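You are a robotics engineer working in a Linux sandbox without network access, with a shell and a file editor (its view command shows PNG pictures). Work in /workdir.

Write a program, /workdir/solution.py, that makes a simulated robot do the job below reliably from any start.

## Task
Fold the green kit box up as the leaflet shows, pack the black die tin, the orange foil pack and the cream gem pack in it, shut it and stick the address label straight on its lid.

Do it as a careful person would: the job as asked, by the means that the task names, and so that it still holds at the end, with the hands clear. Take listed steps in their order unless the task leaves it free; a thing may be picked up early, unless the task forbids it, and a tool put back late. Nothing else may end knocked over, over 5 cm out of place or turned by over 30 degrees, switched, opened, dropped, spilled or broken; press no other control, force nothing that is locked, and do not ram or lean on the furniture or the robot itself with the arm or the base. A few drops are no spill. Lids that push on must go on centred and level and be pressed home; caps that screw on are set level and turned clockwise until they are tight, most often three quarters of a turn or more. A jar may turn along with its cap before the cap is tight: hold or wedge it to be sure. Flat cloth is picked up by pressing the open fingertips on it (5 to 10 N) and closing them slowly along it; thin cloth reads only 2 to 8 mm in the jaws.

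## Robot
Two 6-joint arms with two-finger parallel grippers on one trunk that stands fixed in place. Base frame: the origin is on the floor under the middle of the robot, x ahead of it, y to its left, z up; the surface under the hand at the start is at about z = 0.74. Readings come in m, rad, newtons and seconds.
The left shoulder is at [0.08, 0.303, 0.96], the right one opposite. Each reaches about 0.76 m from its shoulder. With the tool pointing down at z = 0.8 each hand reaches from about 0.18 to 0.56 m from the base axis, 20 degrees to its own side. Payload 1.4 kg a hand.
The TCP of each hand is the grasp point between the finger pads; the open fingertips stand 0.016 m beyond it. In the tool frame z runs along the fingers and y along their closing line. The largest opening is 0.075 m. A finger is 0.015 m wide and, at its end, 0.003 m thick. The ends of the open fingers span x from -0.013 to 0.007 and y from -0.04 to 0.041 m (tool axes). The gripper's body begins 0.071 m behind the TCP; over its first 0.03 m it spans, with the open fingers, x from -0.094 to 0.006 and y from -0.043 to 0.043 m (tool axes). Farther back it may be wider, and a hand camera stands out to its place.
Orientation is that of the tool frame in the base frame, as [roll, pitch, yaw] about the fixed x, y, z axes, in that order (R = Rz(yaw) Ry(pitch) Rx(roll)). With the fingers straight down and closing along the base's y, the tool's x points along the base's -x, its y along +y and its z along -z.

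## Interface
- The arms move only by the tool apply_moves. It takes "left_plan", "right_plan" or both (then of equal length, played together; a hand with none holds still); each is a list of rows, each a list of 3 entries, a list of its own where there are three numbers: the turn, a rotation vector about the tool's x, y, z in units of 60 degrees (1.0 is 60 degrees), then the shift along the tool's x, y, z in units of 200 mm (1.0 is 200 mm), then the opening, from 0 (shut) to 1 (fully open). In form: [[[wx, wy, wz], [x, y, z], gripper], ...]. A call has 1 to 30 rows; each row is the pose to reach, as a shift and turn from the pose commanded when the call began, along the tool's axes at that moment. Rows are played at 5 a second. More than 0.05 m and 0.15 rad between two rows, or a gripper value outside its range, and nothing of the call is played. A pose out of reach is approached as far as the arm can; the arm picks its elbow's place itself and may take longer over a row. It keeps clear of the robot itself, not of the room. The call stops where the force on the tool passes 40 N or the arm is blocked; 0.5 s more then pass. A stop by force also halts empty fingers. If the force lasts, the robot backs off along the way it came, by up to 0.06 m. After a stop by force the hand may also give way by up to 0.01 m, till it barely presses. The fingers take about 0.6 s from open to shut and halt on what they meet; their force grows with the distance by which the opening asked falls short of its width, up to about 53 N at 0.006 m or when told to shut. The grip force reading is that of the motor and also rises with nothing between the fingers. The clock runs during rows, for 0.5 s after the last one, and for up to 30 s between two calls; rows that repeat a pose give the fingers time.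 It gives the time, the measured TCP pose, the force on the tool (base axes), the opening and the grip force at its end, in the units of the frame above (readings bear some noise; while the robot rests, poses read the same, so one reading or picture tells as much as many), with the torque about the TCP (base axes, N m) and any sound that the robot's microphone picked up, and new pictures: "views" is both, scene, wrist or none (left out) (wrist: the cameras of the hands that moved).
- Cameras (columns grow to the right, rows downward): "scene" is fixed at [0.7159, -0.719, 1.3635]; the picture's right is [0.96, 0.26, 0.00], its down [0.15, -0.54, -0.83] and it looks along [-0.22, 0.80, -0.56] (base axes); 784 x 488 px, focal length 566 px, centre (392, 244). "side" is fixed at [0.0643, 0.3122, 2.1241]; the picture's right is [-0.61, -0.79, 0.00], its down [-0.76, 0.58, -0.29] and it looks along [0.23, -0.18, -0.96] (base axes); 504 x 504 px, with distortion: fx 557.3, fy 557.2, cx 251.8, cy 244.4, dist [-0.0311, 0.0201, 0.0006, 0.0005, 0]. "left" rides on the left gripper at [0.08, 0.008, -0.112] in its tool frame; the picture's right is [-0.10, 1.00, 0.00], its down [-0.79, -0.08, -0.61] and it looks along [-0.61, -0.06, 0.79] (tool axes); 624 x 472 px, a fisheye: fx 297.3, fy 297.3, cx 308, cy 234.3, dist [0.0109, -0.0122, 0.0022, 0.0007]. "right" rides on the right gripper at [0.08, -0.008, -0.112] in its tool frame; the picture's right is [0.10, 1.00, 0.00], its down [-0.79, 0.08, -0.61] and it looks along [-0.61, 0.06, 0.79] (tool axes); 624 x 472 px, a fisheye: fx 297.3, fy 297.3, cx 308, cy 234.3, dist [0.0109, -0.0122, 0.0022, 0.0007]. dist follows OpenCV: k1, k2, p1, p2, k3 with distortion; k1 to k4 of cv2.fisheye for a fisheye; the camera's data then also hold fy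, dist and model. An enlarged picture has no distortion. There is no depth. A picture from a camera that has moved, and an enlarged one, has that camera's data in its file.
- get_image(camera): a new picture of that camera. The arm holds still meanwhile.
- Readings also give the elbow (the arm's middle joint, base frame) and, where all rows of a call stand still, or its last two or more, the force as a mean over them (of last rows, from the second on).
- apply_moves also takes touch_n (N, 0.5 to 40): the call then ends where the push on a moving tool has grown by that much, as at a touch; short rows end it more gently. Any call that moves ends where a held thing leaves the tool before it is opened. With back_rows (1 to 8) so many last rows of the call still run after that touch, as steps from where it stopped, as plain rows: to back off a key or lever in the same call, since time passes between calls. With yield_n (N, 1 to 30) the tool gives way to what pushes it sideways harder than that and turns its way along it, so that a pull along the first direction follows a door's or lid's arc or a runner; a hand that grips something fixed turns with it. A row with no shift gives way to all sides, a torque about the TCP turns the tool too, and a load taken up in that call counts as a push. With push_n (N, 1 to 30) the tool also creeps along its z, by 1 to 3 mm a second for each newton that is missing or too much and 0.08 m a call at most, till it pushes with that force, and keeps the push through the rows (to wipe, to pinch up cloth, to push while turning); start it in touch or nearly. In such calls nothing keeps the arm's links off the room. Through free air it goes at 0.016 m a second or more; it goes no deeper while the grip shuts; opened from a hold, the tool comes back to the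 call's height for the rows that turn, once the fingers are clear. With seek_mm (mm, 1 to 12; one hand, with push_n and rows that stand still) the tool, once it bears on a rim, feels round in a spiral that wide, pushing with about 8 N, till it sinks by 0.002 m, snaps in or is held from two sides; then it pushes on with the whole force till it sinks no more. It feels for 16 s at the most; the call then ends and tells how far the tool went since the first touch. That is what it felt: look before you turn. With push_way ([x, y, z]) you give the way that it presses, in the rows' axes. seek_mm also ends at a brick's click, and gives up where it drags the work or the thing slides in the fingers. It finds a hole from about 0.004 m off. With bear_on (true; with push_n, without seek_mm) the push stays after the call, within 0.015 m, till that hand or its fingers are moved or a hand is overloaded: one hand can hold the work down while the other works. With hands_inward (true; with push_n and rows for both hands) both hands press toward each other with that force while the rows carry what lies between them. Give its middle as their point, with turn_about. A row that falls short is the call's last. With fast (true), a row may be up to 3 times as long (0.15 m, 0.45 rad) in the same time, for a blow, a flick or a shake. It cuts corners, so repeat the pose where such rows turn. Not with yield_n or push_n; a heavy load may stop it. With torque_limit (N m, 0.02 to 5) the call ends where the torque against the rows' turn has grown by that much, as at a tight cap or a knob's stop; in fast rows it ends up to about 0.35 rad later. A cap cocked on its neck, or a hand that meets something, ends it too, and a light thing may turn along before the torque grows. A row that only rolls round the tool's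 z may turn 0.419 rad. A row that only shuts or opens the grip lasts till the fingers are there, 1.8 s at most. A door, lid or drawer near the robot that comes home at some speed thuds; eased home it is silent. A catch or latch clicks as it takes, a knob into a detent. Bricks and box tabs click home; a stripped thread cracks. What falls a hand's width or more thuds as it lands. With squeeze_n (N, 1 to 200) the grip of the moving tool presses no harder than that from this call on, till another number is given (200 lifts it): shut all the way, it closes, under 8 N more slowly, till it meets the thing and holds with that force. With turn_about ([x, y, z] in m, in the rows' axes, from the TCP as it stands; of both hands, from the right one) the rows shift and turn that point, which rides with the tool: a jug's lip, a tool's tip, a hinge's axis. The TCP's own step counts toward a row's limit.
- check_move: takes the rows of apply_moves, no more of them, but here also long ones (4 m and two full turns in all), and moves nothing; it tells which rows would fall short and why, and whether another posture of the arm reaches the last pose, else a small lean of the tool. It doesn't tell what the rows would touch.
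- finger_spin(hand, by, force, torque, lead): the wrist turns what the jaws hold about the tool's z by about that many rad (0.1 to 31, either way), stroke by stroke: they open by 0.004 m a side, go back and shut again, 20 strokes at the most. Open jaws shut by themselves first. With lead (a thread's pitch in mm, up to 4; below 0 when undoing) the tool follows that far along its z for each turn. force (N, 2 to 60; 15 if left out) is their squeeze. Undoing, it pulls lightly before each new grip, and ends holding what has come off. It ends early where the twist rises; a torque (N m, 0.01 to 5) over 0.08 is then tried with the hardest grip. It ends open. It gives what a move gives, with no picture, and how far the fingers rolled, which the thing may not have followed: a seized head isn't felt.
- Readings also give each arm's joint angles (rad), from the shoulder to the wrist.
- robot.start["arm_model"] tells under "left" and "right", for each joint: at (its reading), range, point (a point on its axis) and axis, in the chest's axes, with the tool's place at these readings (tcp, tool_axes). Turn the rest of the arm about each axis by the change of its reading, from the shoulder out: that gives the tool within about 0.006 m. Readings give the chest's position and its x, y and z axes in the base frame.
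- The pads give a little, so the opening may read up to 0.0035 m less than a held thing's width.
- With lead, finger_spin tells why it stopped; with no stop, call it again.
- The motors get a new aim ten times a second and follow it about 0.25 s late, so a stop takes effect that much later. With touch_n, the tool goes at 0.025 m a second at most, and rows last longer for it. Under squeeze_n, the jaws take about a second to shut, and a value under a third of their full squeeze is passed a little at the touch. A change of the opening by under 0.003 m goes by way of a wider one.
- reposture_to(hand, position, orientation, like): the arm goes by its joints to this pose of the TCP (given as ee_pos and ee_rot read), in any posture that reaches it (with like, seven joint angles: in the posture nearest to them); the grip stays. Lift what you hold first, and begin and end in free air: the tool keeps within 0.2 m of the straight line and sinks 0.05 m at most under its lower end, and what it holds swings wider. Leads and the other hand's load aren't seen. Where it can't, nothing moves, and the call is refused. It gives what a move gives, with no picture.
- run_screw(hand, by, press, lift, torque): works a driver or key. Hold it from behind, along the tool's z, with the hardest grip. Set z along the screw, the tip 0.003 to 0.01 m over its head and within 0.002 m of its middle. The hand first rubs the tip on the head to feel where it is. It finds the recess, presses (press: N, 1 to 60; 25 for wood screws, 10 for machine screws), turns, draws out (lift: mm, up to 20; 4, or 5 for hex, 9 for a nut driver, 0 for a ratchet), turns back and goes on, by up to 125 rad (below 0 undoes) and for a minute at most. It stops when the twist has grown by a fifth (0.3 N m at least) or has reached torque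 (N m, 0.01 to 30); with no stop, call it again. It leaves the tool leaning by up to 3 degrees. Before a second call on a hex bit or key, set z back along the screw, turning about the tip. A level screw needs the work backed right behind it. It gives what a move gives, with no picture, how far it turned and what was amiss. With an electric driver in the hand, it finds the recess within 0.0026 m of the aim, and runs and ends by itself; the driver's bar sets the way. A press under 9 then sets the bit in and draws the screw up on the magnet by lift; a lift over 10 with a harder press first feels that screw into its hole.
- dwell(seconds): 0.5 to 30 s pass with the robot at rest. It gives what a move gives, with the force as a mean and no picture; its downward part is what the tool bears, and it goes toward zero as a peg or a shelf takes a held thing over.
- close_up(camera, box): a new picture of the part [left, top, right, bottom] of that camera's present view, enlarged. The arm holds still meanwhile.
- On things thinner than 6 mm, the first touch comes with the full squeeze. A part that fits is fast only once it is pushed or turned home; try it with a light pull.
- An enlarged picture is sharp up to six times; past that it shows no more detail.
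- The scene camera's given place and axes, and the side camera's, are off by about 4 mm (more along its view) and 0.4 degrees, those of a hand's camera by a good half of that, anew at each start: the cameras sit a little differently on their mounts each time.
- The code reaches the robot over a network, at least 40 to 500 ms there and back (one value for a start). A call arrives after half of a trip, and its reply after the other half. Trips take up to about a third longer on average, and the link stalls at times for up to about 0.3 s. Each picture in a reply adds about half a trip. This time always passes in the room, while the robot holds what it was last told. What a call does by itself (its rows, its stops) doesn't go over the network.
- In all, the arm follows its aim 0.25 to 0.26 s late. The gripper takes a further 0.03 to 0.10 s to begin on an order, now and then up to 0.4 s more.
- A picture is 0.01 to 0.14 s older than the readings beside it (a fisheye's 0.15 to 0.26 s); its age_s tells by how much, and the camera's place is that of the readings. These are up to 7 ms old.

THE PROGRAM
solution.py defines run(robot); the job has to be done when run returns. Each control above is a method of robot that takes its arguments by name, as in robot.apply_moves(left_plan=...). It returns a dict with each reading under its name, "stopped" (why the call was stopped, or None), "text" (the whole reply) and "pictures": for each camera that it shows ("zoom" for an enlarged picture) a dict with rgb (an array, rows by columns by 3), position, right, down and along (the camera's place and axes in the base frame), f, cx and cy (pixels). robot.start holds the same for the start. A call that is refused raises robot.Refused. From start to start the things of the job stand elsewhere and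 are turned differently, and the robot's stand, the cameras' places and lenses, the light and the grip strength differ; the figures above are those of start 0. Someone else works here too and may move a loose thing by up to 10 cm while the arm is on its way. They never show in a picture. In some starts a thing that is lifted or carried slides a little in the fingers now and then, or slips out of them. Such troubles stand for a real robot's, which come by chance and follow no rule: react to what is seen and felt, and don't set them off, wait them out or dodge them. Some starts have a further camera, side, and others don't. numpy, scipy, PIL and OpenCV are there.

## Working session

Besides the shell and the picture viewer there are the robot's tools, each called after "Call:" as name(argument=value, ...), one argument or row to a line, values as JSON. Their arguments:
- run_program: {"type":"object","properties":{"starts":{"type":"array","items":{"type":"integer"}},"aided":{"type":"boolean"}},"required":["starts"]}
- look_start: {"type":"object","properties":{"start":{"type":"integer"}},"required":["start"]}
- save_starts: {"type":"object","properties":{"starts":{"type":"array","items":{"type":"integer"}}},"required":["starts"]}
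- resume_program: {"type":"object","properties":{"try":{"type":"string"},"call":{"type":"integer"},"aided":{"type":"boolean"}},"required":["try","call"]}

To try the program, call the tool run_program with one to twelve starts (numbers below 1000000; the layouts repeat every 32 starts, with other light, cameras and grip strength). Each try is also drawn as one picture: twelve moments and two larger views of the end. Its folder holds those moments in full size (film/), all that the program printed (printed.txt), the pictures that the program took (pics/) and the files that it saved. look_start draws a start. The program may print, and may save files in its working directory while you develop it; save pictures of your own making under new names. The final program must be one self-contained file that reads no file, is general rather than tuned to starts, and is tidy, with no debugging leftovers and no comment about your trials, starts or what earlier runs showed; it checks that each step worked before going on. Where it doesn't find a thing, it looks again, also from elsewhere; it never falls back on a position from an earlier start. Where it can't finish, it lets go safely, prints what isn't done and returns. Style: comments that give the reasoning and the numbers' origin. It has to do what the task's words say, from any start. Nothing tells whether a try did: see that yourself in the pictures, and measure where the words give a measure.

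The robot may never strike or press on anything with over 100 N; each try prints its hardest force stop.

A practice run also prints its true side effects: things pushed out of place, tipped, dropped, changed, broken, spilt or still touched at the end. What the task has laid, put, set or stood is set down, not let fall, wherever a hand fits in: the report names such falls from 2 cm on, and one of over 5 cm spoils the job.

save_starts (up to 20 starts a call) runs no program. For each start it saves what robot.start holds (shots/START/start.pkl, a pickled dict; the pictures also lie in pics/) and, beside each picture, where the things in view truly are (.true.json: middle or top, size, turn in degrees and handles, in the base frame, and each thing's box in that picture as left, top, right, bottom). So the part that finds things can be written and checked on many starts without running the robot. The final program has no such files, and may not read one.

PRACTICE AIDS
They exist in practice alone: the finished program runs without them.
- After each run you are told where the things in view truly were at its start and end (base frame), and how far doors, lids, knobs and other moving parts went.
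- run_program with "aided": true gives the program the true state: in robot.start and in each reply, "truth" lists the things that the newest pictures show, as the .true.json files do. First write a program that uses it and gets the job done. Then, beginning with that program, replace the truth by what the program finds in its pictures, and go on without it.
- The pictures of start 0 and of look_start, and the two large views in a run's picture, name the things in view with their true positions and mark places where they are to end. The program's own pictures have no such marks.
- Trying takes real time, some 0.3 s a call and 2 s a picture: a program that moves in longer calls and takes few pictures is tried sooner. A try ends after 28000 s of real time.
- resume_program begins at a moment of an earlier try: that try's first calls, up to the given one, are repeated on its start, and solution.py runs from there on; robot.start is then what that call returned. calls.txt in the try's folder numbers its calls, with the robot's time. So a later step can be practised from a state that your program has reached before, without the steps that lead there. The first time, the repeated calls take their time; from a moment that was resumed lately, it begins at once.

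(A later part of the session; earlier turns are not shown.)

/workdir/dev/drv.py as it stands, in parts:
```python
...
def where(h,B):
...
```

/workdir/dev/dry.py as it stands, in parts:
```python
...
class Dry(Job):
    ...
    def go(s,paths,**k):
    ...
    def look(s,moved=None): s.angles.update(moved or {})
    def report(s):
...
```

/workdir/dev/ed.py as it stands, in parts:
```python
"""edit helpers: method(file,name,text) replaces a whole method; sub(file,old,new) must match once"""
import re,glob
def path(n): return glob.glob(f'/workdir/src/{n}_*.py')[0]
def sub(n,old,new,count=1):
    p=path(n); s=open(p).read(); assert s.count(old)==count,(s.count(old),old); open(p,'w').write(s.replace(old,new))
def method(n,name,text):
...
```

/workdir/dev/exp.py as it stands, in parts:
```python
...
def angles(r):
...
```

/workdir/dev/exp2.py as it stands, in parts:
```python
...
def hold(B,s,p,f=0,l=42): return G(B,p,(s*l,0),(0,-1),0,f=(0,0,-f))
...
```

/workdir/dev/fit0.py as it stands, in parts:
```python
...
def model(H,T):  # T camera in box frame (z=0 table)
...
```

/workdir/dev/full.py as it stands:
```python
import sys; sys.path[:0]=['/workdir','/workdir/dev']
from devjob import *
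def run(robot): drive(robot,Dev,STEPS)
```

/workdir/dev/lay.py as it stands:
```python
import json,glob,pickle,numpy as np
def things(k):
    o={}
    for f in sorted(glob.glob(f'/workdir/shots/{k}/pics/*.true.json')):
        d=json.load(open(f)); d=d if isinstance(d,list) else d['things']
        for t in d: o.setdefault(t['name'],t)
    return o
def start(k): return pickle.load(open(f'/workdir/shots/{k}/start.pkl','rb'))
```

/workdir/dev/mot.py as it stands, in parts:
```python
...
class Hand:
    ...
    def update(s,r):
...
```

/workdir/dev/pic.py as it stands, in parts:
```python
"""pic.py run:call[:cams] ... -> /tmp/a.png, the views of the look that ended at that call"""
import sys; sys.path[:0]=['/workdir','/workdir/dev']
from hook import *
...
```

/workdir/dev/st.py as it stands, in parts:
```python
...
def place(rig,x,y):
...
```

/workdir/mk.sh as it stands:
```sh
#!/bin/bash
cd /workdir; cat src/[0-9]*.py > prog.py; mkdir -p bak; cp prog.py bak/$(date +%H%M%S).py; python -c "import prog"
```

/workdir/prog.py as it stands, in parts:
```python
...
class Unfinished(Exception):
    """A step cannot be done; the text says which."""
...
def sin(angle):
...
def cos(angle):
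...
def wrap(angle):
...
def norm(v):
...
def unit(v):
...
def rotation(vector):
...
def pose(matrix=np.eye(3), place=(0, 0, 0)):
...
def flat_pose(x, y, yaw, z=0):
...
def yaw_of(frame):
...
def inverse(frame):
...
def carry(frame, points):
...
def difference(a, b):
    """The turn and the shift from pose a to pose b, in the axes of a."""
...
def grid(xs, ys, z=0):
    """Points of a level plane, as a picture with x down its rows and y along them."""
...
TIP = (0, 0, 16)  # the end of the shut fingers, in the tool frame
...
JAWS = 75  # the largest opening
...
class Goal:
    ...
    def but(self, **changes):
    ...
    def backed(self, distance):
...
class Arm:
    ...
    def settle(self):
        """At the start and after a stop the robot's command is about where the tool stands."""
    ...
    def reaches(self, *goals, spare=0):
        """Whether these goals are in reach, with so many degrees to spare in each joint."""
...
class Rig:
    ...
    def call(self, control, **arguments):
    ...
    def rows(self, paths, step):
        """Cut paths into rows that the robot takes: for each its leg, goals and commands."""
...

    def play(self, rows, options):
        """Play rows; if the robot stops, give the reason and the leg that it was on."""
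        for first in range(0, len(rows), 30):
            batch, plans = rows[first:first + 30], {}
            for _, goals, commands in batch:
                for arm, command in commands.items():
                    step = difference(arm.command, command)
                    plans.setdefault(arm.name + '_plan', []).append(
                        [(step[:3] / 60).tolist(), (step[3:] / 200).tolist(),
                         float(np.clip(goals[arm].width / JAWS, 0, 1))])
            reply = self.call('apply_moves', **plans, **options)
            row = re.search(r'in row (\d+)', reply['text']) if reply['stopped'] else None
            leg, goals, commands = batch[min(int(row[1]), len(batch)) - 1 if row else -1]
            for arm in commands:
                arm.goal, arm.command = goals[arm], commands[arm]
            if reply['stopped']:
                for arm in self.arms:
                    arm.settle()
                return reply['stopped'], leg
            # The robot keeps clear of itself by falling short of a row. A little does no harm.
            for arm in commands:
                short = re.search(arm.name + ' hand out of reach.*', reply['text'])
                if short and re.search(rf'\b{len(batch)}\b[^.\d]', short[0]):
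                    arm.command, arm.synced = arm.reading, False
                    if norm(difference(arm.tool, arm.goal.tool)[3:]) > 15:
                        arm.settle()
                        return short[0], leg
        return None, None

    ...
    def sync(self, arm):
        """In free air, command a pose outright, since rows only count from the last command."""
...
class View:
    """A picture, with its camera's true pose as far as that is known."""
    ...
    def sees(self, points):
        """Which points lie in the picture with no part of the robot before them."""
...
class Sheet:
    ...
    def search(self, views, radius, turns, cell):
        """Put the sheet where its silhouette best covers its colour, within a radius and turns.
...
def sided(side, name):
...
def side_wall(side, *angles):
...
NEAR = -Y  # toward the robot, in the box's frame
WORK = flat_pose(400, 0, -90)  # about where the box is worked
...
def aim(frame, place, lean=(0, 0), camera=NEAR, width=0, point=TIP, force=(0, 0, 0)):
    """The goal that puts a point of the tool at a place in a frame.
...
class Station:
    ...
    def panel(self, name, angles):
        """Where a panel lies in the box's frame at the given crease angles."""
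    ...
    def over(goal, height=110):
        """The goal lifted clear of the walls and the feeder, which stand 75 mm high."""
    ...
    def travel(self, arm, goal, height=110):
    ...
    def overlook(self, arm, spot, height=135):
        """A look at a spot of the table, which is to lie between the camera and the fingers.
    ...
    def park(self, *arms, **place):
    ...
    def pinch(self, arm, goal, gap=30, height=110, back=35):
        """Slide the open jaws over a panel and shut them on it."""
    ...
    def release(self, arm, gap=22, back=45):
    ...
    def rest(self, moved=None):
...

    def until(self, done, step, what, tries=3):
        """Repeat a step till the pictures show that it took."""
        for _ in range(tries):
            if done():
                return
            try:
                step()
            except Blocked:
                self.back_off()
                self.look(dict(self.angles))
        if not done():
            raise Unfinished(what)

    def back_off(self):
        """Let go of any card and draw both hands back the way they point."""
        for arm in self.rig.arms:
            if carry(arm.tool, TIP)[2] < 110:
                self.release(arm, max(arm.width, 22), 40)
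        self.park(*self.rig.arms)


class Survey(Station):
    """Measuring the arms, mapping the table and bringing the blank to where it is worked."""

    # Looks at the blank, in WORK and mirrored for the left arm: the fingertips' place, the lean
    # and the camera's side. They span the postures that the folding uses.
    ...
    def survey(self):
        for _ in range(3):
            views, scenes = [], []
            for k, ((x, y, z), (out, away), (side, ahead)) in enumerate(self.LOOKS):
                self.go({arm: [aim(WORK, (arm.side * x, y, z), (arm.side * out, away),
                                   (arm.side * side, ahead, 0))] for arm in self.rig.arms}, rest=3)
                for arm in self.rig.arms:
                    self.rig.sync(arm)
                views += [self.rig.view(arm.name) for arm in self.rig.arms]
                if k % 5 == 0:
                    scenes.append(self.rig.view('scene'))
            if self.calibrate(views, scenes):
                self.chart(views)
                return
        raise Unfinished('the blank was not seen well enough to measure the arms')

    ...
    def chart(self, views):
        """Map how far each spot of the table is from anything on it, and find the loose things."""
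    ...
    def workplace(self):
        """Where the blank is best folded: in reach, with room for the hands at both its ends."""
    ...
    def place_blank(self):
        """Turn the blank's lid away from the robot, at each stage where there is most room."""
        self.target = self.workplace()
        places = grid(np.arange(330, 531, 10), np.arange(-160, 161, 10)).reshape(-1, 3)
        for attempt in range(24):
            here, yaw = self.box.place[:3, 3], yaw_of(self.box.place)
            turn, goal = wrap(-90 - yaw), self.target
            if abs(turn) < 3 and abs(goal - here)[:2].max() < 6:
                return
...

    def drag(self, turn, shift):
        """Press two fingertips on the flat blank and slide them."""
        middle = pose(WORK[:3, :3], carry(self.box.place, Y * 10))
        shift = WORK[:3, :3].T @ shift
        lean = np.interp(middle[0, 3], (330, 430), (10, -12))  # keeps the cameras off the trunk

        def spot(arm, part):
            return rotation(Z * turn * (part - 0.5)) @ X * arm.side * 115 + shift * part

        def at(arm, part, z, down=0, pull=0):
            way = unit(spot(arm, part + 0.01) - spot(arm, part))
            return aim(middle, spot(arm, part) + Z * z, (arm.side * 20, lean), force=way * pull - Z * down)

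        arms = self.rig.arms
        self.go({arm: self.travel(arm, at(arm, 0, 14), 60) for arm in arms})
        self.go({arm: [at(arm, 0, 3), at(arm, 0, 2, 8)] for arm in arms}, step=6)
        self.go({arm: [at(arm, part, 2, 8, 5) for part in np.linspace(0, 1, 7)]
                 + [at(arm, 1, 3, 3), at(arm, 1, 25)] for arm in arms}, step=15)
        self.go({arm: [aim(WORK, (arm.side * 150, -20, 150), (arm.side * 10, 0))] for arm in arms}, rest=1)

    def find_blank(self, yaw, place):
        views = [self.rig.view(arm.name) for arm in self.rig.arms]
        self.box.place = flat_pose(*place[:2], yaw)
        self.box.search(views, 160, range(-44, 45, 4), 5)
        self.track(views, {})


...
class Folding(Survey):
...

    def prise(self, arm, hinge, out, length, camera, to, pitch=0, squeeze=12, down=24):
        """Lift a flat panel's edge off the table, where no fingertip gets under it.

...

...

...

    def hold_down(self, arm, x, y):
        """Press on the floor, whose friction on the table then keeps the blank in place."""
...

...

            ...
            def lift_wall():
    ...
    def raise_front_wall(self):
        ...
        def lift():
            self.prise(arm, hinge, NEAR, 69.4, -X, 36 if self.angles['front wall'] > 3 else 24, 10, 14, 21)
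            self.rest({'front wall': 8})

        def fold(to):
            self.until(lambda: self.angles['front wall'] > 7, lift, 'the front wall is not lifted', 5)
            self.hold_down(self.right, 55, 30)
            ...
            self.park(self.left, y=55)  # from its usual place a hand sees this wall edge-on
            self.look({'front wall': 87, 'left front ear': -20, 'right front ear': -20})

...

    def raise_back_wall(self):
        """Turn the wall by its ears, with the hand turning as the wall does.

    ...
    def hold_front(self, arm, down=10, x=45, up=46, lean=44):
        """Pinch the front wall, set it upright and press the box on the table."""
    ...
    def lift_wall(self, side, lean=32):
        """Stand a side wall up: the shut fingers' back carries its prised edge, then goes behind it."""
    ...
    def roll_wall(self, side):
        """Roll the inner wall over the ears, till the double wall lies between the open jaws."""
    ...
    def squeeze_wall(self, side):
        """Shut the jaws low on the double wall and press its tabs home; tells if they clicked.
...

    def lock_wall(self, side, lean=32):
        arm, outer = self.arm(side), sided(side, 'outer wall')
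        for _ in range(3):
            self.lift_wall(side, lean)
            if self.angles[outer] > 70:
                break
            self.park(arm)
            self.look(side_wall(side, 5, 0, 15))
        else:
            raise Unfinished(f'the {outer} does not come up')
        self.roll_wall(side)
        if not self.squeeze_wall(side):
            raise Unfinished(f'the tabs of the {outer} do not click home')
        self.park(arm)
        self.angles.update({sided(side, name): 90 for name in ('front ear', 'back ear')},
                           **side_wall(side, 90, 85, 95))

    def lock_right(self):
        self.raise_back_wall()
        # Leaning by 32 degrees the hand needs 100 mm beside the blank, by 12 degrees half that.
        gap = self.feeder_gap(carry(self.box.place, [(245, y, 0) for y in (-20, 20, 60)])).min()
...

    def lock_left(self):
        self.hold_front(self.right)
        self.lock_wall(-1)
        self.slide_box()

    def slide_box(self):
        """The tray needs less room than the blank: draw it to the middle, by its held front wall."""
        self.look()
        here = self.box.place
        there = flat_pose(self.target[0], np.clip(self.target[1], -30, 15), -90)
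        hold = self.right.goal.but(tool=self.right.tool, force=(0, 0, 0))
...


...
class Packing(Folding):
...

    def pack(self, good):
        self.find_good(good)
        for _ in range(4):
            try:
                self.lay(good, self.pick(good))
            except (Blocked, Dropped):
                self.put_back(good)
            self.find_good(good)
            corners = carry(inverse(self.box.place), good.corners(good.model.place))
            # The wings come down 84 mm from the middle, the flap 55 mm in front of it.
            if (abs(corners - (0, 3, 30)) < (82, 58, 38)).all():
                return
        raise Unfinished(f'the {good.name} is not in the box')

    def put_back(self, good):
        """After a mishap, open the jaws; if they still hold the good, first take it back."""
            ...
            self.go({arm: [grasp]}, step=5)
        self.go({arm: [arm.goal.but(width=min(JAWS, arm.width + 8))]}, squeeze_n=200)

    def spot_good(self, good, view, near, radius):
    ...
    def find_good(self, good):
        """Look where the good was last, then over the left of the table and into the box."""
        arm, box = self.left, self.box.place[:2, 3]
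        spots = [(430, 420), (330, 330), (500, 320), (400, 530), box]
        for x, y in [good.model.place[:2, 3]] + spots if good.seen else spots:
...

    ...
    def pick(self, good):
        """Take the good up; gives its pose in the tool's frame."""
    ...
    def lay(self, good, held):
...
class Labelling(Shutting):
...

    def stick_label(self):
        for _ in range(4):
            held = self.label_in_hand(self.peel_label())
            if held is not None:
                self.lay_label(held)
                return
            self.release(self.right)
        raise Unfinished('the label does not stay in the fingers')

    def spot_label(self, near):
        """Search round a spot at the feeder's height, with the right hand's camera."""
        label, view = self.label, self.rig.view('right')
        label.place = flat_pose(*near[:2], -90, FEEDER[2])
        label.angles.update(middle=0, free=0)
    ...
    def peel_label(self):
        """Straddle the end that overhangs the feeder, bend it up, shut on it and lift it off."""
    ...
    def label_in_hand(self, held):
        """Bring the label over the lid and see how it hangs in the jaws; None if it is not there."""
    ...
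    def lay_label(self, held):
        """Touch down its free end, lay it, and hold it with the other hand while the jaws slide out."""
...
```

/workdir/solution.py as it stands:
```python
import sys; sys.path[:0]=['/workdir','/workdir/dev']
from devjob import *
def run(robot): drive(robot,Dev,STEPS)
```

```bash
cd /workdir; cat > /tmp/e.py <<'E'
import sys; sys.path[:0]=['/workdir/dev']
from ed import *
method(2,'play','''
    def play(self, rows, options):
        """Play rows; if the robot stops, give the reason and the leg that it was on."""
        for first in range(0, len(rows), 30):
            batch, plans = rows[first:first + 30], {}
            for _, goals, commands in batch:
                for arm, command in commands.items():
                    step = difference(arm.command, command)
                    plans.setdefault(arm.name + '_plan', []).append(
                        [(step[:3] / 60).tolist(), (step[3:] / 200).tolist(),
                         float(np.clip(goals[arm].width / JAWS, 0, 1))])
            reply = self.call('apply_moves', **plans, **options)
            # A row at which the robot would meet itself ends the call just as a stop does.
            short = re.search(r'\\w+ hand out of reach.*', reply['text'])
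            stop = reply['stopped'] or short and short[0]
            row = re.search(r'row (\\d+)', stop or '')
            leg, goals, commands = batch[min(int(row[1]), len(batch)) - 1 if row else -1]
            for arm in commands:
                arm.goal, arm.command = goals[arm], commands[arm]
            if stop:
                for arm in self.arms:
                    arm.settle()
                return stop, leg
        return None, None
''')
# until moves to Folding, with recentring
method(4,'until','')
sub(4,'''                self.chart(views)
                return''','''                self.chart(views)
                self.target = self.workplace()
                return''')
sub(4,'''        self.target = self.workplace()
        places = grid(np.arange(330''','''        places = grid(np.arange(330''')
method(4,'drag','''
    def drag(self, turn, shift):
        """Press two fingertips on the blank's flat side walls and slide them."""
        middle = pose(WORK[:3, :3], carry(self.box.place, Y * 10))
        shift = WORK[:3, :3].T @ shift
        lean = np.interp(middle[0, 3], (330, 430), (10, -12))  # keeps the cameras off the trunk
        radius = 135 if self.angles['front wall'] > 30 else 115  # clear of any standing ears

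        def spot(arm, part):
            return rotation(Z * turn * (part - 0.5)) @ X * arm.side * radius + shift * part

        def at(arm, part, z, down=0, pull=0):
            way = unit(spot(arm, part + 0.01) - spot(arm, part))
            return aim(middle, spot(arm, part) + Z * z, (arm.side * 20, lean), force=way * pull - Z * down)

        arms = self.rig.arms
        with suppress(Blocked):  # the next look tells how far the blank has come
            self.go({arm: self.travel(arm, at(arm, 0, 14), 60) for arm in arms})
            self.go({arm: [at(arm, 0, 3), at(arm, 0, 2, 8)] for arm in arms}, step=6)
            self.go({arm: [at(arm, part, 2, 8, 5) for part in np.linspace(0, 1, 7)] + [at(arm, 1, 3, 3)]
                     for arm in arms}, step=15)
        self.go({arm: [self.over(arm.goal, 25), aim(WORK, (arm.side * 150, -20, 150), (arm.side * 10, 0))]
                 for arm in arms}, rest=1)
        for arm in arms:
            self.rig.sync(arm)
''')
sub(1,'import re\n','import re\nfrom contextlib import suppress\n')
sub(5,'''    def prise(self, arm,''','''    def until(self, done, step, what, tries=3):
        """Repeat a step till the pictures show that it took."""
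        for _ in range(tries):
            if done():
                return
            try:
                self.recentre()
                step()
            except Blocked:
                self.back_off()
                self.look(dict(self.angles))
        if not done():
            raise Unfinished(what)

    def recentre(self):
        """Bring the box back if it has strayed further than the steps themselves nudge it."""
        if norm(self.box.place[:3, 3] - self.target) < 25 and abs(wrap(yaw_of(self.box.place) + 90)) < 10:
            return
        if self.angles['back wall'] < 30:
            self.place_blank()
        elif self.angles['lid'] < 30:
            self.hold_front(self.right)
            self.slide_box()

    def prise(self, arm,''')
sub(5,"self.angles['front wall'] > 7, lift","self.angles['front wall'] > 10, lift")
method(5,'hold_down','''
    def hold_down(self, arm, x, y, lean=0):
        """Press on the blank, whose friction on the table then keeps it in place."""
        def at(z, force=0):
            return self.at((x, y, z), (arm.side * 21, lean), force=-Z * force)

        self.go({arm: self.travel(arm, at(16))})
        self.go({arm: [at(4), at(3, 12), at(2, 25)]}, step=6)
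''')
method(5,'raise_back_wall','''
    def on_ear(self, arm, angle, lag, ear=90, ahead=0, down=0):
        """A hold on a back ear, with the hand leaning by lag less than the wall has risen."""
        along, up = (94, 28) if arm is self.right else (101, 27)
        wall = self.panel('back wall', {'back wall': angle})
        spot = carry(wall, (arm.side * (95 + up * cos(ear)), along, 1.5 + up * sin(ear)))
        return self.at(spot, (0, lag - angle), force=unit(np.cross(X, spot - Y * 61.5)) * ahead - Z * down)

    def take_ear(self, arm, most, height):
        """Pinch a back ear, with as much lag as is in reach; gives that lag."""
        angle, ear = self.angles['back wall'], self.angles[sided(arm.side, 'back ear')]
        for lag in np.arange(min(most, angle + 14), angle - 26, -2):
            goal = self.on_ear(arm, angle, lag, (ear + 90) / 2)
            if arm.reaches(goal, goal.backed(35)):
                break
        self.pinch(arm, goal, 38, height)
        return lag

    def turn_back_wall(self, arm, lag, start, to):
        """The pads alone would slip round, so a push along the arc does part of the turning."""
        self.go({arm: [self.on_ear(arm, angle, lag, 90, np.interp(angle, (55, 85), (3.5, 2)),
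                                   np.interp(angle, (20, 45), (1, 7)))
                       for angle in np.linspace(start, to, 8)]})

    def raise_back_wall(self):
        """Turn the wall by its ears, with the hand turning as the wall does.

        A hand's camera meets the front wall at 44 degrees of lean, or at 57 once the back wall is
        upright, so the hands take turns. One always holds the blank, or the lid would tip it over.
        The left one keeps its hold, since the ears do not let this crease be folded over.
        """
        left, right = self.rig.arms
        self.hold_down(left, -30, -20)
        lag = self.take_ear(right, 6, 110)
        half = min(45, lag + 43)
        self.turn_back_wall(right, lag, self.angles['back wall'], half)
        self.park(left)
        self.look({'back wall': half - 2, 'left back ear': 82})
        for attempt in range(5):
            lag = None
            with suppress(Blocked):
                lag = self.take_ear(left, 43, 140)
            if attempt == 0:
                self.release(right, back=60)
                self.hold_down(right, 142, -15, -20)
            with suppress(Blocked):
                if lag is not None and self.stand_back_wall(lag):
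                    self.go({right: [self.over(right.goal, 30), self.at((220, -30, 110), (10, -20))]})
                    return
            # Let go, the wall keeps about half of its angle, and a new hold turns it further.
            self.release(left, back=60)
            self.park(left)
            self.look({'back wall': 0.55 * self.angles['back wall'], 'left back ear': 85})
        raise Unfinished('the back wall does not come upright')

    def stand_back_wall(self, lag):
        """Over 91 degrees the wall would stand in the inner walls' way; tells if it is just under."""
        start, to = self.angles['back wall'], min(88, lag + 56)
        for _ in range(3):
            self.turn_back_wall(self.left, lag, start, to)
            self.angles['left back ear'] = 90
            self.look({'back wall': min(to, 88)})
            if 85 < self.angles['back wall'] < 90.5:
                return True
            start, to = to, min(to + 88 - self.angles['back wall'], lag + 58, 98)
            if self.angles['back wall'] + to - start < 85:
                break
        return False
''')
method(5,'lock_wall','''
    def lock_wall(self, side, lean=32):
        """Roll a side wall over its ears and click it home, while the other hand keeps its hold."""
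        arm, outer = self.arm(side), sided(side, 'outer wall')
        for _ in range(4):
            with suppress(Blocked):
                self.lift_wall(side, lean)
                if self.angles[outer] > 70:
                    self.roll_wall(side)
                    if self.squeeze_wall(side):
                        break
            self.release(arm, max(arm.width, 26), 60)
            self.park(arm)
            self.look(side_wall(side, 0.5 * self.angles[outer], 0, 20))
        else:
            raise Unfinished(f'the tabs of the {outer} do not click home')
        self.park(arm)
        self.angles.update({sided(side, name): 90 for name in ('front ear', 'back ear')},
                           **side_wall(side, 90, 85, 95))
''')
sub(5,'''    def lock_right(self):
        self.raise_back_wall()''','''    def lock_right(self):
        self.recentre()
        self.raise_back_wall()''')
sub(5,'''        self.lock_wall(-1)
        self.slide_box()''','''        self.lock_wall(-1)
        # The tray needs less room than the blank, so it can go to the middle.
        self.target[1] = np.clip(self.target[1], -30, 15)
        self.slide_box()''')
sub(5,'''        """The tray needs less room than the blank: draw it to the middle, by its held front wall."""''','''        """Draw the tray to where it is worked, by the front wall that the right hand holds."""''')
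sub(5,"there = flat_pose(self.target[0], np.clip(self.target[1], -30, 15), -90)","there = flat_pose(*self.target[:2], -90)")
E
python3 /tmp/e.py && ./mk.sh; grep -n "stopped" runs/097_start7/log.txt | head -3; grep -h "left the tool" runs/09*/log.txt | cut -c1-200 | sort | uniq -c | sort -rn | head -5
cat > /tmp/c.py <<'E'
from dry import *
j=Dry(390,0); a=j.left; pic=lay.start(5)['pictures']['left']
for j.wall in (700,600):
  G=grid(np.arange(200,661,20),np.arange(200,681,20),15); cov=np.zeros(G.shape[:2],int)
  for k,sp in enumerate(eval(sys.argv[1])):
    g=j.overlook(a,sp); a.goal=g; a.reading=g.tool; a.width=0
    v=View(pic,j.rig,a,1); ok=norm(G[...,:2]-sp)<170
    for d in ((40,0,0),(-40,0,0),(0,40,0),(0,-40,0),(0,0,0)): ok&=v.sees(G+d)
    cov=np.where((cov==0)&ok,k+1,cov); print(sp,carry(g.tool,TIP).round(),a.reaches(g),end='; ')
  print(); print('\n'.join('%d '%G[i,0,0]+''.join(str(c) if c else '.' for c in row) for i,row in enumerate(cov)))
E
cd dev; PYTHONPATH=. python3 /tmp/c.py "[(400,420),(260,330),(260,500),(500,320),(460,520),(370,250)]"
```

```text
10:  ! 57 ['stopped in row 7 (right hand): the force on the tool passed its limit at 40 N (the readings are from after the stop); the commanded pose is now the measured one']
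11:  STOP drag 1199 Blocked('stopped in row 7 (right hand): the force on the tool passed its limit at 40 N (the readings are from after the stop); the commanded pose is n
12:FAILED Blocked('stopped in row 7 (right hand): the force on the tool passed its limit at 40 N (the readings are from after the stop); the commanded pose is now the measured one') ['place_blank:1181', 'drag:14', 'drag:1199', 'go:24', 'go:882', 'go:413']
      1   ! 281 ['stopped in row 1 (left hand): the held thing left the tool; the commanded pose is now the measured one']
      1   ! 277 ['stopped in row 3 (left hand): the held thing left the tool; the commanded pose is now the measured one']
      1   ! 272 ['stopped in row 2 (left hand): the held thing left the tool; the commanded pose is now the measured one']
      1   ! 270 ['stopped in row 3 (left hand): the held thing left the tool; the commanded pose is now the measured one']
      1   ! 265 ['stopped in row 1 (left hand): the held thing left the tool; the commanded pose is now the measured one']Traceback (most recent call last):
  File "/tmp/c.py", line 1, in <module>
    from dry import *
  File "/workdir/dev/dry.py", line 2, in <module>
    from hook import *
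  File "/workdir/dev/hook.py", line 4, in <module>
    import numpy as np, prog
  File "/workdir/prog.py", line 16, in <module>
    import cv2
ModuleNotFoundError: No module named 'cv2'
```

```bash
cd /workdir; sed -i '1i import sys; sys.path[:0]=["/workdir/dev"]' /tmp/c.py; python3 /tmp/c.py "[(400,420),(260,330),(260,500),(500,320),(460,520),(370,250)]"
cat > /tmp/d.py <<'E'
import sys; sys.path[:0]=["/workdir/dev"]
from dry import *
for xy in ((390,120),(375,-60),(385,20),(415,50),(395,120),(420,-80),(365,0),(430,100)):
    j=Dry(*xy); j.angles.update({'front wall':88,'left front ear':88,'right front ear':88,'left back ear':88,'right back ear':88,'left inner wall':14,'right inner wall':14})
    j.skip=['back ear','back wall','lid','wing','flap']; t=j.take_ear; L=[]
    j.take_ear=lambda *a: (L.append(t(*a)),L[-1])[1]
    try: j.raise_back_wall()
    except Unfinished as e: print(e)
    print(xy,np.round(L),j.angles['back wall'],j.report())
E
python3 /tmp/d.py
```

```text
(400, 420) [426. 429. 135.] True; (260, 330) [319. 339. 135.] True; (260, 500) [302. 542. 135.] True; (500, 320) [484. 319. 135.] True; (460, 520) [438. 508. 135.] True; (370, 250) [425. 241. 135.] True; 
200 .................333333..
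220 ................33333333.
240 2..........2222333333333.
260 222222222222222333333333.
280 222222222222222333333333.
300 222222222222222333333333.
320 2222222222222223311......
340 2222222.22222231111..55..
360 2222222..22221111111555..
380 622226666311111111115555.
400 662111111111111111115555.
420 6661111111111111111155555
440 4441111111111111111155555
460 4444111111111111111555555
480 4444111111114441111555555
500 4444411111114445115555555
520 4444411111444445555.5555.
540 444444411144444555...555.
560 44444444414444555.....5..
580 44444..444444455.........
600 44444...44444555.........
620 444......4444.55.........
640 ..4.......4..............
660 .........................
(400, 420) [426. 429. 135.] True; (260, 330) [319. 339. 135.] True; (260, 500) [260. 500. 135.] True; (500, 320) [484. 319. 135.] True; (460, 520) [438. 508. 135.] True; (370, 250) [425. 241. 135.] True; 
200 ................3333333..
220 ...............333333333.
240 2..........2222333333333.
260 222222222222222333333333.
280 222222222222222333333333.
300 222222222222222333333333.
320 22222222222222233113.33..
340 2222222.22222231111..55..
360 2222222..22221111111555..
380 622226666311111111115555.
400 662111111111111111115555.
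420 6661111111111111111155555
440 4441111111111111111155555
460 4444111111111111111555555
480 4444111111114441111555555
500 4444411111114445115555555
520 4444411111444445555.5555.
540 444444411144444555...555.
560 44444444414444555.....5..
580 44444..444444455.........
600 44444...44444555.........
620 444......4444.55.........
640 ..4.......4..............
660 .........................
(390, 120) [-14.  33.] 88 hold_down:6 l body/Lfrontear 3; take_ear:7 lean l 5
(375, -60) [ 6. 43.] 88 hold_down:6 l body/Lfrontear 3; take_ear:7 lean r 3,lean l 4
(385, 20) [ 0. 43.] 88 hold_down:6 l body/Lfrontear 3; take_ear:7 lean r 3,lean l 3
(415, 50) [-10.  31.] 87.0 hold_down:6 l body/Lfrontear 3; take_ear:7 lean l 4
(395, 120) [-16.  31.] 87.0 hold_down:6 l body/Lfrontear 3; take_ear:7 lean l 6
(420, -80) [ 0. 29.] 87.0 hold_down:6 l body/Lfrontear 3; take_ear:7 lean r 3,lean l 3
(365, 0) [ 4. 43.] 88 hold_down:6 l body/Lfrontear 3; take_ear:7 lean r 3
(430, 100) [-20.  21.  43.] 88 hold_down:6 l body/Lfrontear 3; turn_back_wall:2 r cam/front 3; take_ear:7 lean l 6; raise_back_wall:19 r cam/front 3
```

```bash
cd /workdir; cat > /tmp/e.py <<'E'
import sys; sys.path[:0]=['/workdir/dev']
from ed import *
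sub(6,"spots = [(430, 420), (330, 330), (500, 320), (400, 530), box]","spots = [(400, 420), (260, 330), (260, 500), (500, 320), (460, 520), (370, 250), (560, 430), (340, 560), box]")
method(6,'pack','''
    def pack(self, good):
        for _ in range(6):
            try:
                self.find_good(good)
                corners = carry(inverse(self.box.place), good.corners(good.model.place))
                # The wings come down 84 mm from the middle, the flap 55 mm in front of it.
                if (abs(corners - (0, 3, 30)) < (82, 58, 38)).all():
                    return
                self.lay(good, self.pick(good))
            except (Blocked, Dropped):
                self.put_back(good)
        raise Unfinished(f'the {good.name} is not in the box')
''')
sub(6,'''        self.go({arm: [arm.goal.but(width=min(JAWS, arm.width + 8))]}, squeeze_n=200)
''','''        wide = arm.goal.but(width=min(JAWS, arm.width + 8))
        self.go({arm: [wide, wide, self.over(wide)]}, squeeze_n=200)
        self.rig.sync(arm)
''')
method(8,'stick_label','''
    def stick_label(self):
        for _ in range(4):
            held = None
            with suppress(Blocked):
                held = self.label_in_hand(self.peel_label())
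            if held is not None:
                self.lay_label(held)
                return
            self.release(self.right, 44)
            self.rest()
        raise Unfinished('the label does not stay in the fingers')
''')
E
python3 /tmp/e.py && ./mk.sh; cp dev/full.py solution.py; cd /workdir; python3 dev/dry.py prise_sides,raise_front_wall,turn_in_ears,lock_right,lock_left,prepare_lid,shut_lid 385,20
```

```text
Traceback (most recent call last):
  File "/workdir/dev/dry.py", line 91, in <module>
    for st in steps: getattr(j,st)()
                     ~~~~~~~~~~~~~^^
  File "/workdir/prog.py", line 1337, in raise_front_wall
    self.fold_till('front wall', 84, fold, 159)
    ~~~~~~~~~~~~~~^^^^^^^^^^^^^^^^^^^^^^^^^^^^^
  File "/workdir/prog.py", line 1300, in fold_till
    self.until(lambda: self.angles[name] > least, step, f'the {name} does not stand', 5)
    ~~~~~~~~~~^^^^^^^^^^^^^^^^^^^^^^^^^^^^^^^^^^^^^^^^^^^^^^^^^^^^^^^^^^^^^^^^^^^^^^^^^^
  File "/workdir/prog.py", line 1213, in until
    step()
    ~~~~^^
  File "/workdir/prog.py", line 1296, in step
    fold(to)
    ~~~~^^^^
  File "/workdir/prog.py", line 1327, in fold
    self.until(lambda: self.angles['front wall'] > 10, lift, 'the front wall is not lifted', 5)
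    ~~~~~~~~~~^^^^^^^^^^^^^^^^^^^^^^^^^^^^^^^^^^^^^^^^^^^^^^^^^^^^^^^^^^^^^^^^^^^^^^^^^^^^^^^^^
  File "/workdir/prog.py", line 1218, in until
    raise Unfinished(what)
prog.Unfinished: the front wall is not lifted
```

```bash
cd /workdir; cat > /tmp/e.py <<'E'
import sys; sys.path[:0]=['/workdir/dev']
from ed import *
sub(5,'''            self.prise(arm, hinge, NEAR, 69.4, -X, 36 if self.angles['front wall'] > 3 else 24, 10, 14, 21)
            self.rest({'front wall': 8})''','''            begun = self.angles['front wall'] > 3  # this long crease is stiff, so it takes two goes
            self.prise(arm, hinge, NEAR, 69.4, -X, 36 if begun else 24, 10, 14, 21)
            self.rest({'front wall': 12 if begun else 5})''')
E
python3 /tmp/e.py && ./mk.sh; python3 dev/dry.py prise_sides,raise_front_wall,turn_in_ears,lock_right,lock_left,prepare_lid,shut_lid 385,20
```

```text
385,20 => take_ear:7 lean r 3,lean l 3; squeeze_wall:19 shelf r 163,shelf l 163; lock_wall:15 shelf r 163,shelf l 163; fold_flap:23 lean l 3; tuck_lid:38 gap 7; tuck_lid:45 gap -7
```

Call:
run_program(
  starts=[5,33,39,41,42,15,16,11,12,14,17,19],
  aided=true,
)

```text
start 5: the program ran to its end; ended at 926 s after 467 calls; force stops 0; side effects: none; picture: runs/098_start5/film.png
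truly, at the start (base frame, m): green kit box middle [0.387, 0.028, 0.741], turned -84.0 degrees; black die tin middle [0.506, 0.355, 0.757], turned -84.0 degrees; green kit box inside top [0.391, 0.028, 0.743], turned -84.0 degrees; orange foil pack middle [0.411, 0.351, 0.758], turned -87.0 degrees; cream gem pack middle [0.321, 0.347, 0.757], turned -91.0 degrees; address label middle [0.447, -0.397, 0.815], turned -86.0 degrees; label feeder middle [0.485, -0.394, 0.777], turned -86.0 degrees; green kit box left inner wall middle [0.365, 0.235, 0.741], turned to 0.0 degrees (shut 90.0, open 0.0); green kit box left wall top middle [0.369, 0.198, 0.741], turned to 0.0 degrees (shut 90.0, open 0.0); green kit box left outer wall middle [0.373, 0.16, 0.741], turned to 0.0 degrees (shut 90.0, open 0.0); green kit box left front ear middle [0.28, 0.14, 0.741], turned to -0.0 degrees (shut 90.0, open 0.0); kit goods board middle [0.411, 0.351, 0.744], turned -87.0 degrees; green kit box left back ear middle [0.469, 0.16, 0.741], turned to 0.0 degrees (shut 90.0, open 0.0); green kit box right inner wall middle [0.409, -0.179, 0.741], turned to 0.0 degrees (shut 90.0, open 0.0); green kit box front wall middle [0.292, 0.018, 0.741], turned to 0.0 degrees (shut 90.0, open 0.0); green kit box right wall top middle [0.405, -0.142, 0.741], turned to 0.0 degrees (shut 90.0, open 0.0)
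truly, at the end (base frame, m): green kit box middle [0.371, 0.008, 0.741], turned -93.0 degrees; black die tin middle [0.349, -0.009, 0.751], turned 90.0 degrees; green kit box inside top [0.375, 0.008, 0.743], turned -93.0 degrees; orange foil pack middle [0.41, -0.007, 0.752], turned 88.0 degrees; cream gem pack middle [0.362, 0.066, 0.751], turned 178.0 degrees; address label middle [0.447, -0.397, 0.815], turned -86.0 degrees; green kit box left lid wing middle [0.382, 0.094, 0.834], turned to 92.0 degrees (shut 90.0, open 0.0); green kit box left wall top middle [0.376, 0.103, 0.811], turned to 90.0 degrees (shut 90.0, open 0.0); green kit box right lid wing middle [0.374, -0.079, 0.834], turned to 91.0 degrees (shut 90.0, open 0.0); green kit box right wall top middle [0.367, -0.087, 0.811], turned to 89.0 degrees (shut 90.0, open 0.0); green kit box left front ear middle [0.342, 0.105, 0.775], turned to 89.5 degrees (shut 90.0, open 0.0); green kit box left outer wall middle [0.376, 0.107, 0.776], turned to 89.6 degrees (shut 90.0, open 0.0); green kit box right front ear middle [0.333, -0.085, 0.775], turned to 89.5 degrees (shut 90.0, open 0.0); green kit box right outer wall middle [0.367, -0.09, 0.776], turned to 89.6 degrees (shut 90.0, open 0.0); green kit box left inner wall middle [0.376, 0.099, 0.777], turned to 89.4 degrees (shut 90.0, open 0.0); green kit box right inner wall middle [0.367, -0.083, 0.777], turned to 90.4 degrees (shut 90.0, open 0.0)
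truly, parts that move: green kit box left inner wall turns from 90 (shut) to 0 (open) degrees: 0 at the start, 0 to 136.8 on the way, 89.4 at the end; green kit box left wall top turns from 90 (shut) to 0 (open) degrees: 0 at the start, -1.2 to 91 on the way, 90 at the end; green kit box left outer wall turns from 90 (shut) to 0 (open) degrees: 0 at the start, -0.1 to 90.4 on the way, 89.6 at the end; green kit box left front ear turns from 90 (shut) to 0 (open) degrees: -0 at the start, -51.5 to 162.5 on the way, 89.5 at the end; green kit box left back ear turns from 90 (shut) to 0 (open) degrees: 0 at the start, 0 to 155.1 on the way, 89.5 at the end; green kit box right inner wall turns from 90 (shut) to 0 (open) degrees: 0 at the start, 0 to 139.7 on the way, 90.4 at the end; green kit box front wall turns from 90 (shut) to 0 (open) degrees: 0 at the start, 0 to 153 on the way, 90.2 at the end; green kit box right wall top turns from 90 (shut) to 0 (open) degrees: 0 at the start, -0.6 to 89.8 on the way, 89 at the end

start 33: the program ran to its end; ended at 960 s after 614 calls; force stops 0; side effects: none; picture: runs/098_start33/film.png
truly, at the start (base frame, m): green kit box middle [0.524, 0.028, 0.741], turned 134.0 degrees; black die tin middle [0.514, 0.44, 0.757], turned -100.0 degrees; green kit box inside top [0.521, 0.025, 0.743], turned 134.0 degrees; orange foil pack middle [0.422, 0.463, 0.758], turned -104.0 degrees; cream gem pack middle [0.335, 0.485, 0.757], turned -108.0 degrees; address label middle [0.41, -0.299, 0.815], turned -96.0 degrees; label feeder middle [0.448, -0.304, 0.777], turned -96.0 degrees; green kit box tuck flap middle [0.321, -0.166, 0.741], turned to -0.0 degrees (shut 90.0, open 0.0); kit goods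 board middle [0.422, 0.463, 0.744], turned -104.0 degrees; green kit box left lid wing middle [0.464, -0.185, 0.741], turned to 0.0 degrees (shut 90.0, open 0.0); green kit box lid middle [0.386, -0.104, 0.741], turned to 0.0 degrees (shut 90.0, open 0.0); green kit box left back ear middle [0.54, -0.126, 0.741], turned to 0.0 degrees (shut 90.0, open 0.0); green kit box right lid wing middle [0.308, -0.022, 0.741], turned to 0.0 degrees (shut 90.0, open 0.0); green kit box back wall middle [0.454, -0.038, 0.741], turned to -0.0 degrees (shut 90.0, open 0.0); green kit box right inner wall middle [0.38, 0.178, 0.741], turned to 0.0 degrees (shut 90.0, open 0.0)
truly, at the end (base frame, m): green kit box middle [0.379, 0.007, 0.741], turned -92.0 degrees; black die tin middle [0.354, -0.01, 0.751], turned 89.0 degrees; green kit box inside top [0.383, 0.007, 0.743], turned -92.0 degrees; orange foil pack middle [0.417, -0.011, 0.752], turned 89.0 degrees; cream gem pack middle [0.369, 0.065, 0.751], turned 179.0 degrees; address label middle [0.41, -0.299, 0.815], turned -96.0 degrees; green kit box right lid wing middle [0.382, -0.08, 0.834], turned to 90.4 degrees (shut 90.0, open 0.0); green kit box left lid wing middle [0.389, 0.094, 0.834], turned to 89.9 degrees (shut 90.0, open 0.0); green kit box right wall top middle [0.375, -0.088, 0.811], turned to 89.1 degrees (shut 90.0, open 0.0); green kit box left wall top middle [0.383, 0.102, 0.811], turned to 89.2 degrees (shut 90.0, open 0.0); green kit box right front ear middle [0.341, -0.087, 0.774], turned to 89.6 degrees (shut 90.0, open 0.0); green kit box left outer wall middle [0.383, 0.105, 0.776], turned to 89.6 degrees (shut 90.0, open 0.0); green kit box left front ear middle [0.349, 0.103, 0.774], turned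 to 89.6 degrees (shut 90.0, open 0.0); green kit box right outer wall middle [0.375, -0.092, 0.776], turned to 89.6 degrees (shut 90.0, open 0.0); green kit box right inner wall middle [0.375, -0.084, 0.777], turned to 90.3 degrees (shut 90.0, open 0.0); green kit box left inner wall middle [0.382, 0.098, 0.777], turned to 90.2 degrees (shut 90.0, open 0.0)
truly, parts that move: green kit box tuck flap turns from 90 (shut) to 0 (open) degrees: -0 at the start, -0.4 to 107.7 on the way, 50.7 at the end; green kit box left lid wing turns from 90 (shut) to 0 (open) degrees: 0 at the start, 0 to 157.9 on the way, 89.9 at the end; green kit box lid turns from 90 (shut) to 0 (open) degrees: 0 at the start, -7.5 to 88.6 on the way, 50.8 at the end; green kit box left back ear turns from 90 (shut) to 0 (open) degrees: 0 at the start, 0 to 156.2 on the way, 89.5 at the end; green kit box right lid wing turns from 90 (shut) to 0 (open) degrees: 0 at the start, 0 to 158.6 on the way, 90.4 at the end; green kit box back wall turns from 90 (shut) to 0 (open) degrees: -0 at the start, -0.1 to 86.6 on the way, 84.6 at the end; green kit box right inner wall turns from 90 (shut) to 0 (open) degrees: 0 at the start, 0 to 139.9 on the way, 90.3 at the end; green kit box right wall top turns from 90 (shut) to 0 (open) degrees: 0 at the start, -1.1 to 89.8 on the way, 89.1 at the end

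start 39: the program ran to its end; ended at 884 s after 543 calls; force stops 0; side effects: none; picture: runs/098_start39/film.png
truly, at the start (base frame, m): green kit box middle [0.427, 0.077, 0.741], turned -115.0 degrees; black die tin middle [0.474, 0.564, 0.757], turned 8.0 degrees; green kit box inside top [0.431, 0.076, 0.743], turned -115.0 degrees; orange foil pack middle [0.482, 0.47, 0.758], turned 5.0 degrees; cream gem pack middle [0.489, 0.38, 0.757], turned 1.0 degrees; address label middle [0.383, -0.275, 0.815], turned -114.0 degrees; label feeder middle [0.418, -0.291, 0.777], turned -114.0 degrees; green kit box right inner wall middle [0.338, -0.111, 0.741], turned to 0.0 degrees (shut 90.0, open 0.0); green kit box right wall top middle [0.354, -0.077, 0.741], turned to 0.0 degrees (shut 90.0, open 0.0); kit goods board middle [0.482, 0.47, 0.744], turned 5.0 degrees; green kit box right back ear middle [0.461, -0.074, 0.741], turned to 0.0 degrees (shut 90.0, open 0.0); green kit box right outer wall middle [0.371, -0.043, 0.741], turned to 0.0 degrees (shut 90.0, open 0.0); green kit box right lid wing middle [0.552, -0.106, 0.741], turned to 0.0 degrees (shut 90.0, open 0.0); green kit box left front ear middle [0.394, 0.229, 0.741], turned to -0.0 degrees (shut 90.0, open 0.0); green kit box right front ear middle [0.289, 0.007, 0.741], turned to -0.0 degrees (shut 90.0, open 0.0)
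truly, at the end (base frame, m): green kit box middle [0.429, 0.001, 0.741], turned -111.0 degrees; black die tin middle [0.401, -0.01, 0.751], turned -109.0 degrees; green kit box inside top [0.433, 0.0, 0.743], turned -111.0 degrees; orange foil pack middle [0.457, -0.029, 0.752], turned -111.0 degrees; cream gem pack middle [0.437, 0.058, 0.751], turned 160.0 degrees; address label middle [0.439, 0.001, 0.81], turned -21.0 degrees; green kit box right wall top middle [0.395, -0.088, 0.811], turned to 88.8 degrees (shut 90.0, open 0.0); green kit box left wall top middle [0.463, 0.09, 0.811], turned to 88.4 degrees (shut 90.0, open 0.0); green kit box right front ear middle [0.364, -0.076, 0.775], turned to 89.5 degrees (shut 90.0, open 0.0); green kit box right outer wall middle [0.394, -0.091, 0.776], turned to 89.6 degrees (shut 90.0, open 0.0); green kit box left outer wall middle [0.464, 0.093, 0.776], turned to 89.6 degrees (shut 90.0, open 0.0); green kit box left front ear middle [0.431, 0.102, 0.775], turned to 89.5 degrees (shut 90.0, open 0.0); green kit box right inner wall middle [0.397, -0.085, 0.777], turned to 90.6 degrees (shut 90.0, open 0.0); green kit box right lid wing middle [0.407, -0.084, 0.782], turned to 90.1 degrees (shut 90.0, open 0.0); green kit box left inner wall middle [0.461, 0.086, 0.777], turned to 91.0 degrees (shut 90.0, open 0.0); green kit box left lid wing middle [0.468, 0.079, 0.782], turned to 89.2 degrees (shut 90.0, open 0.0)
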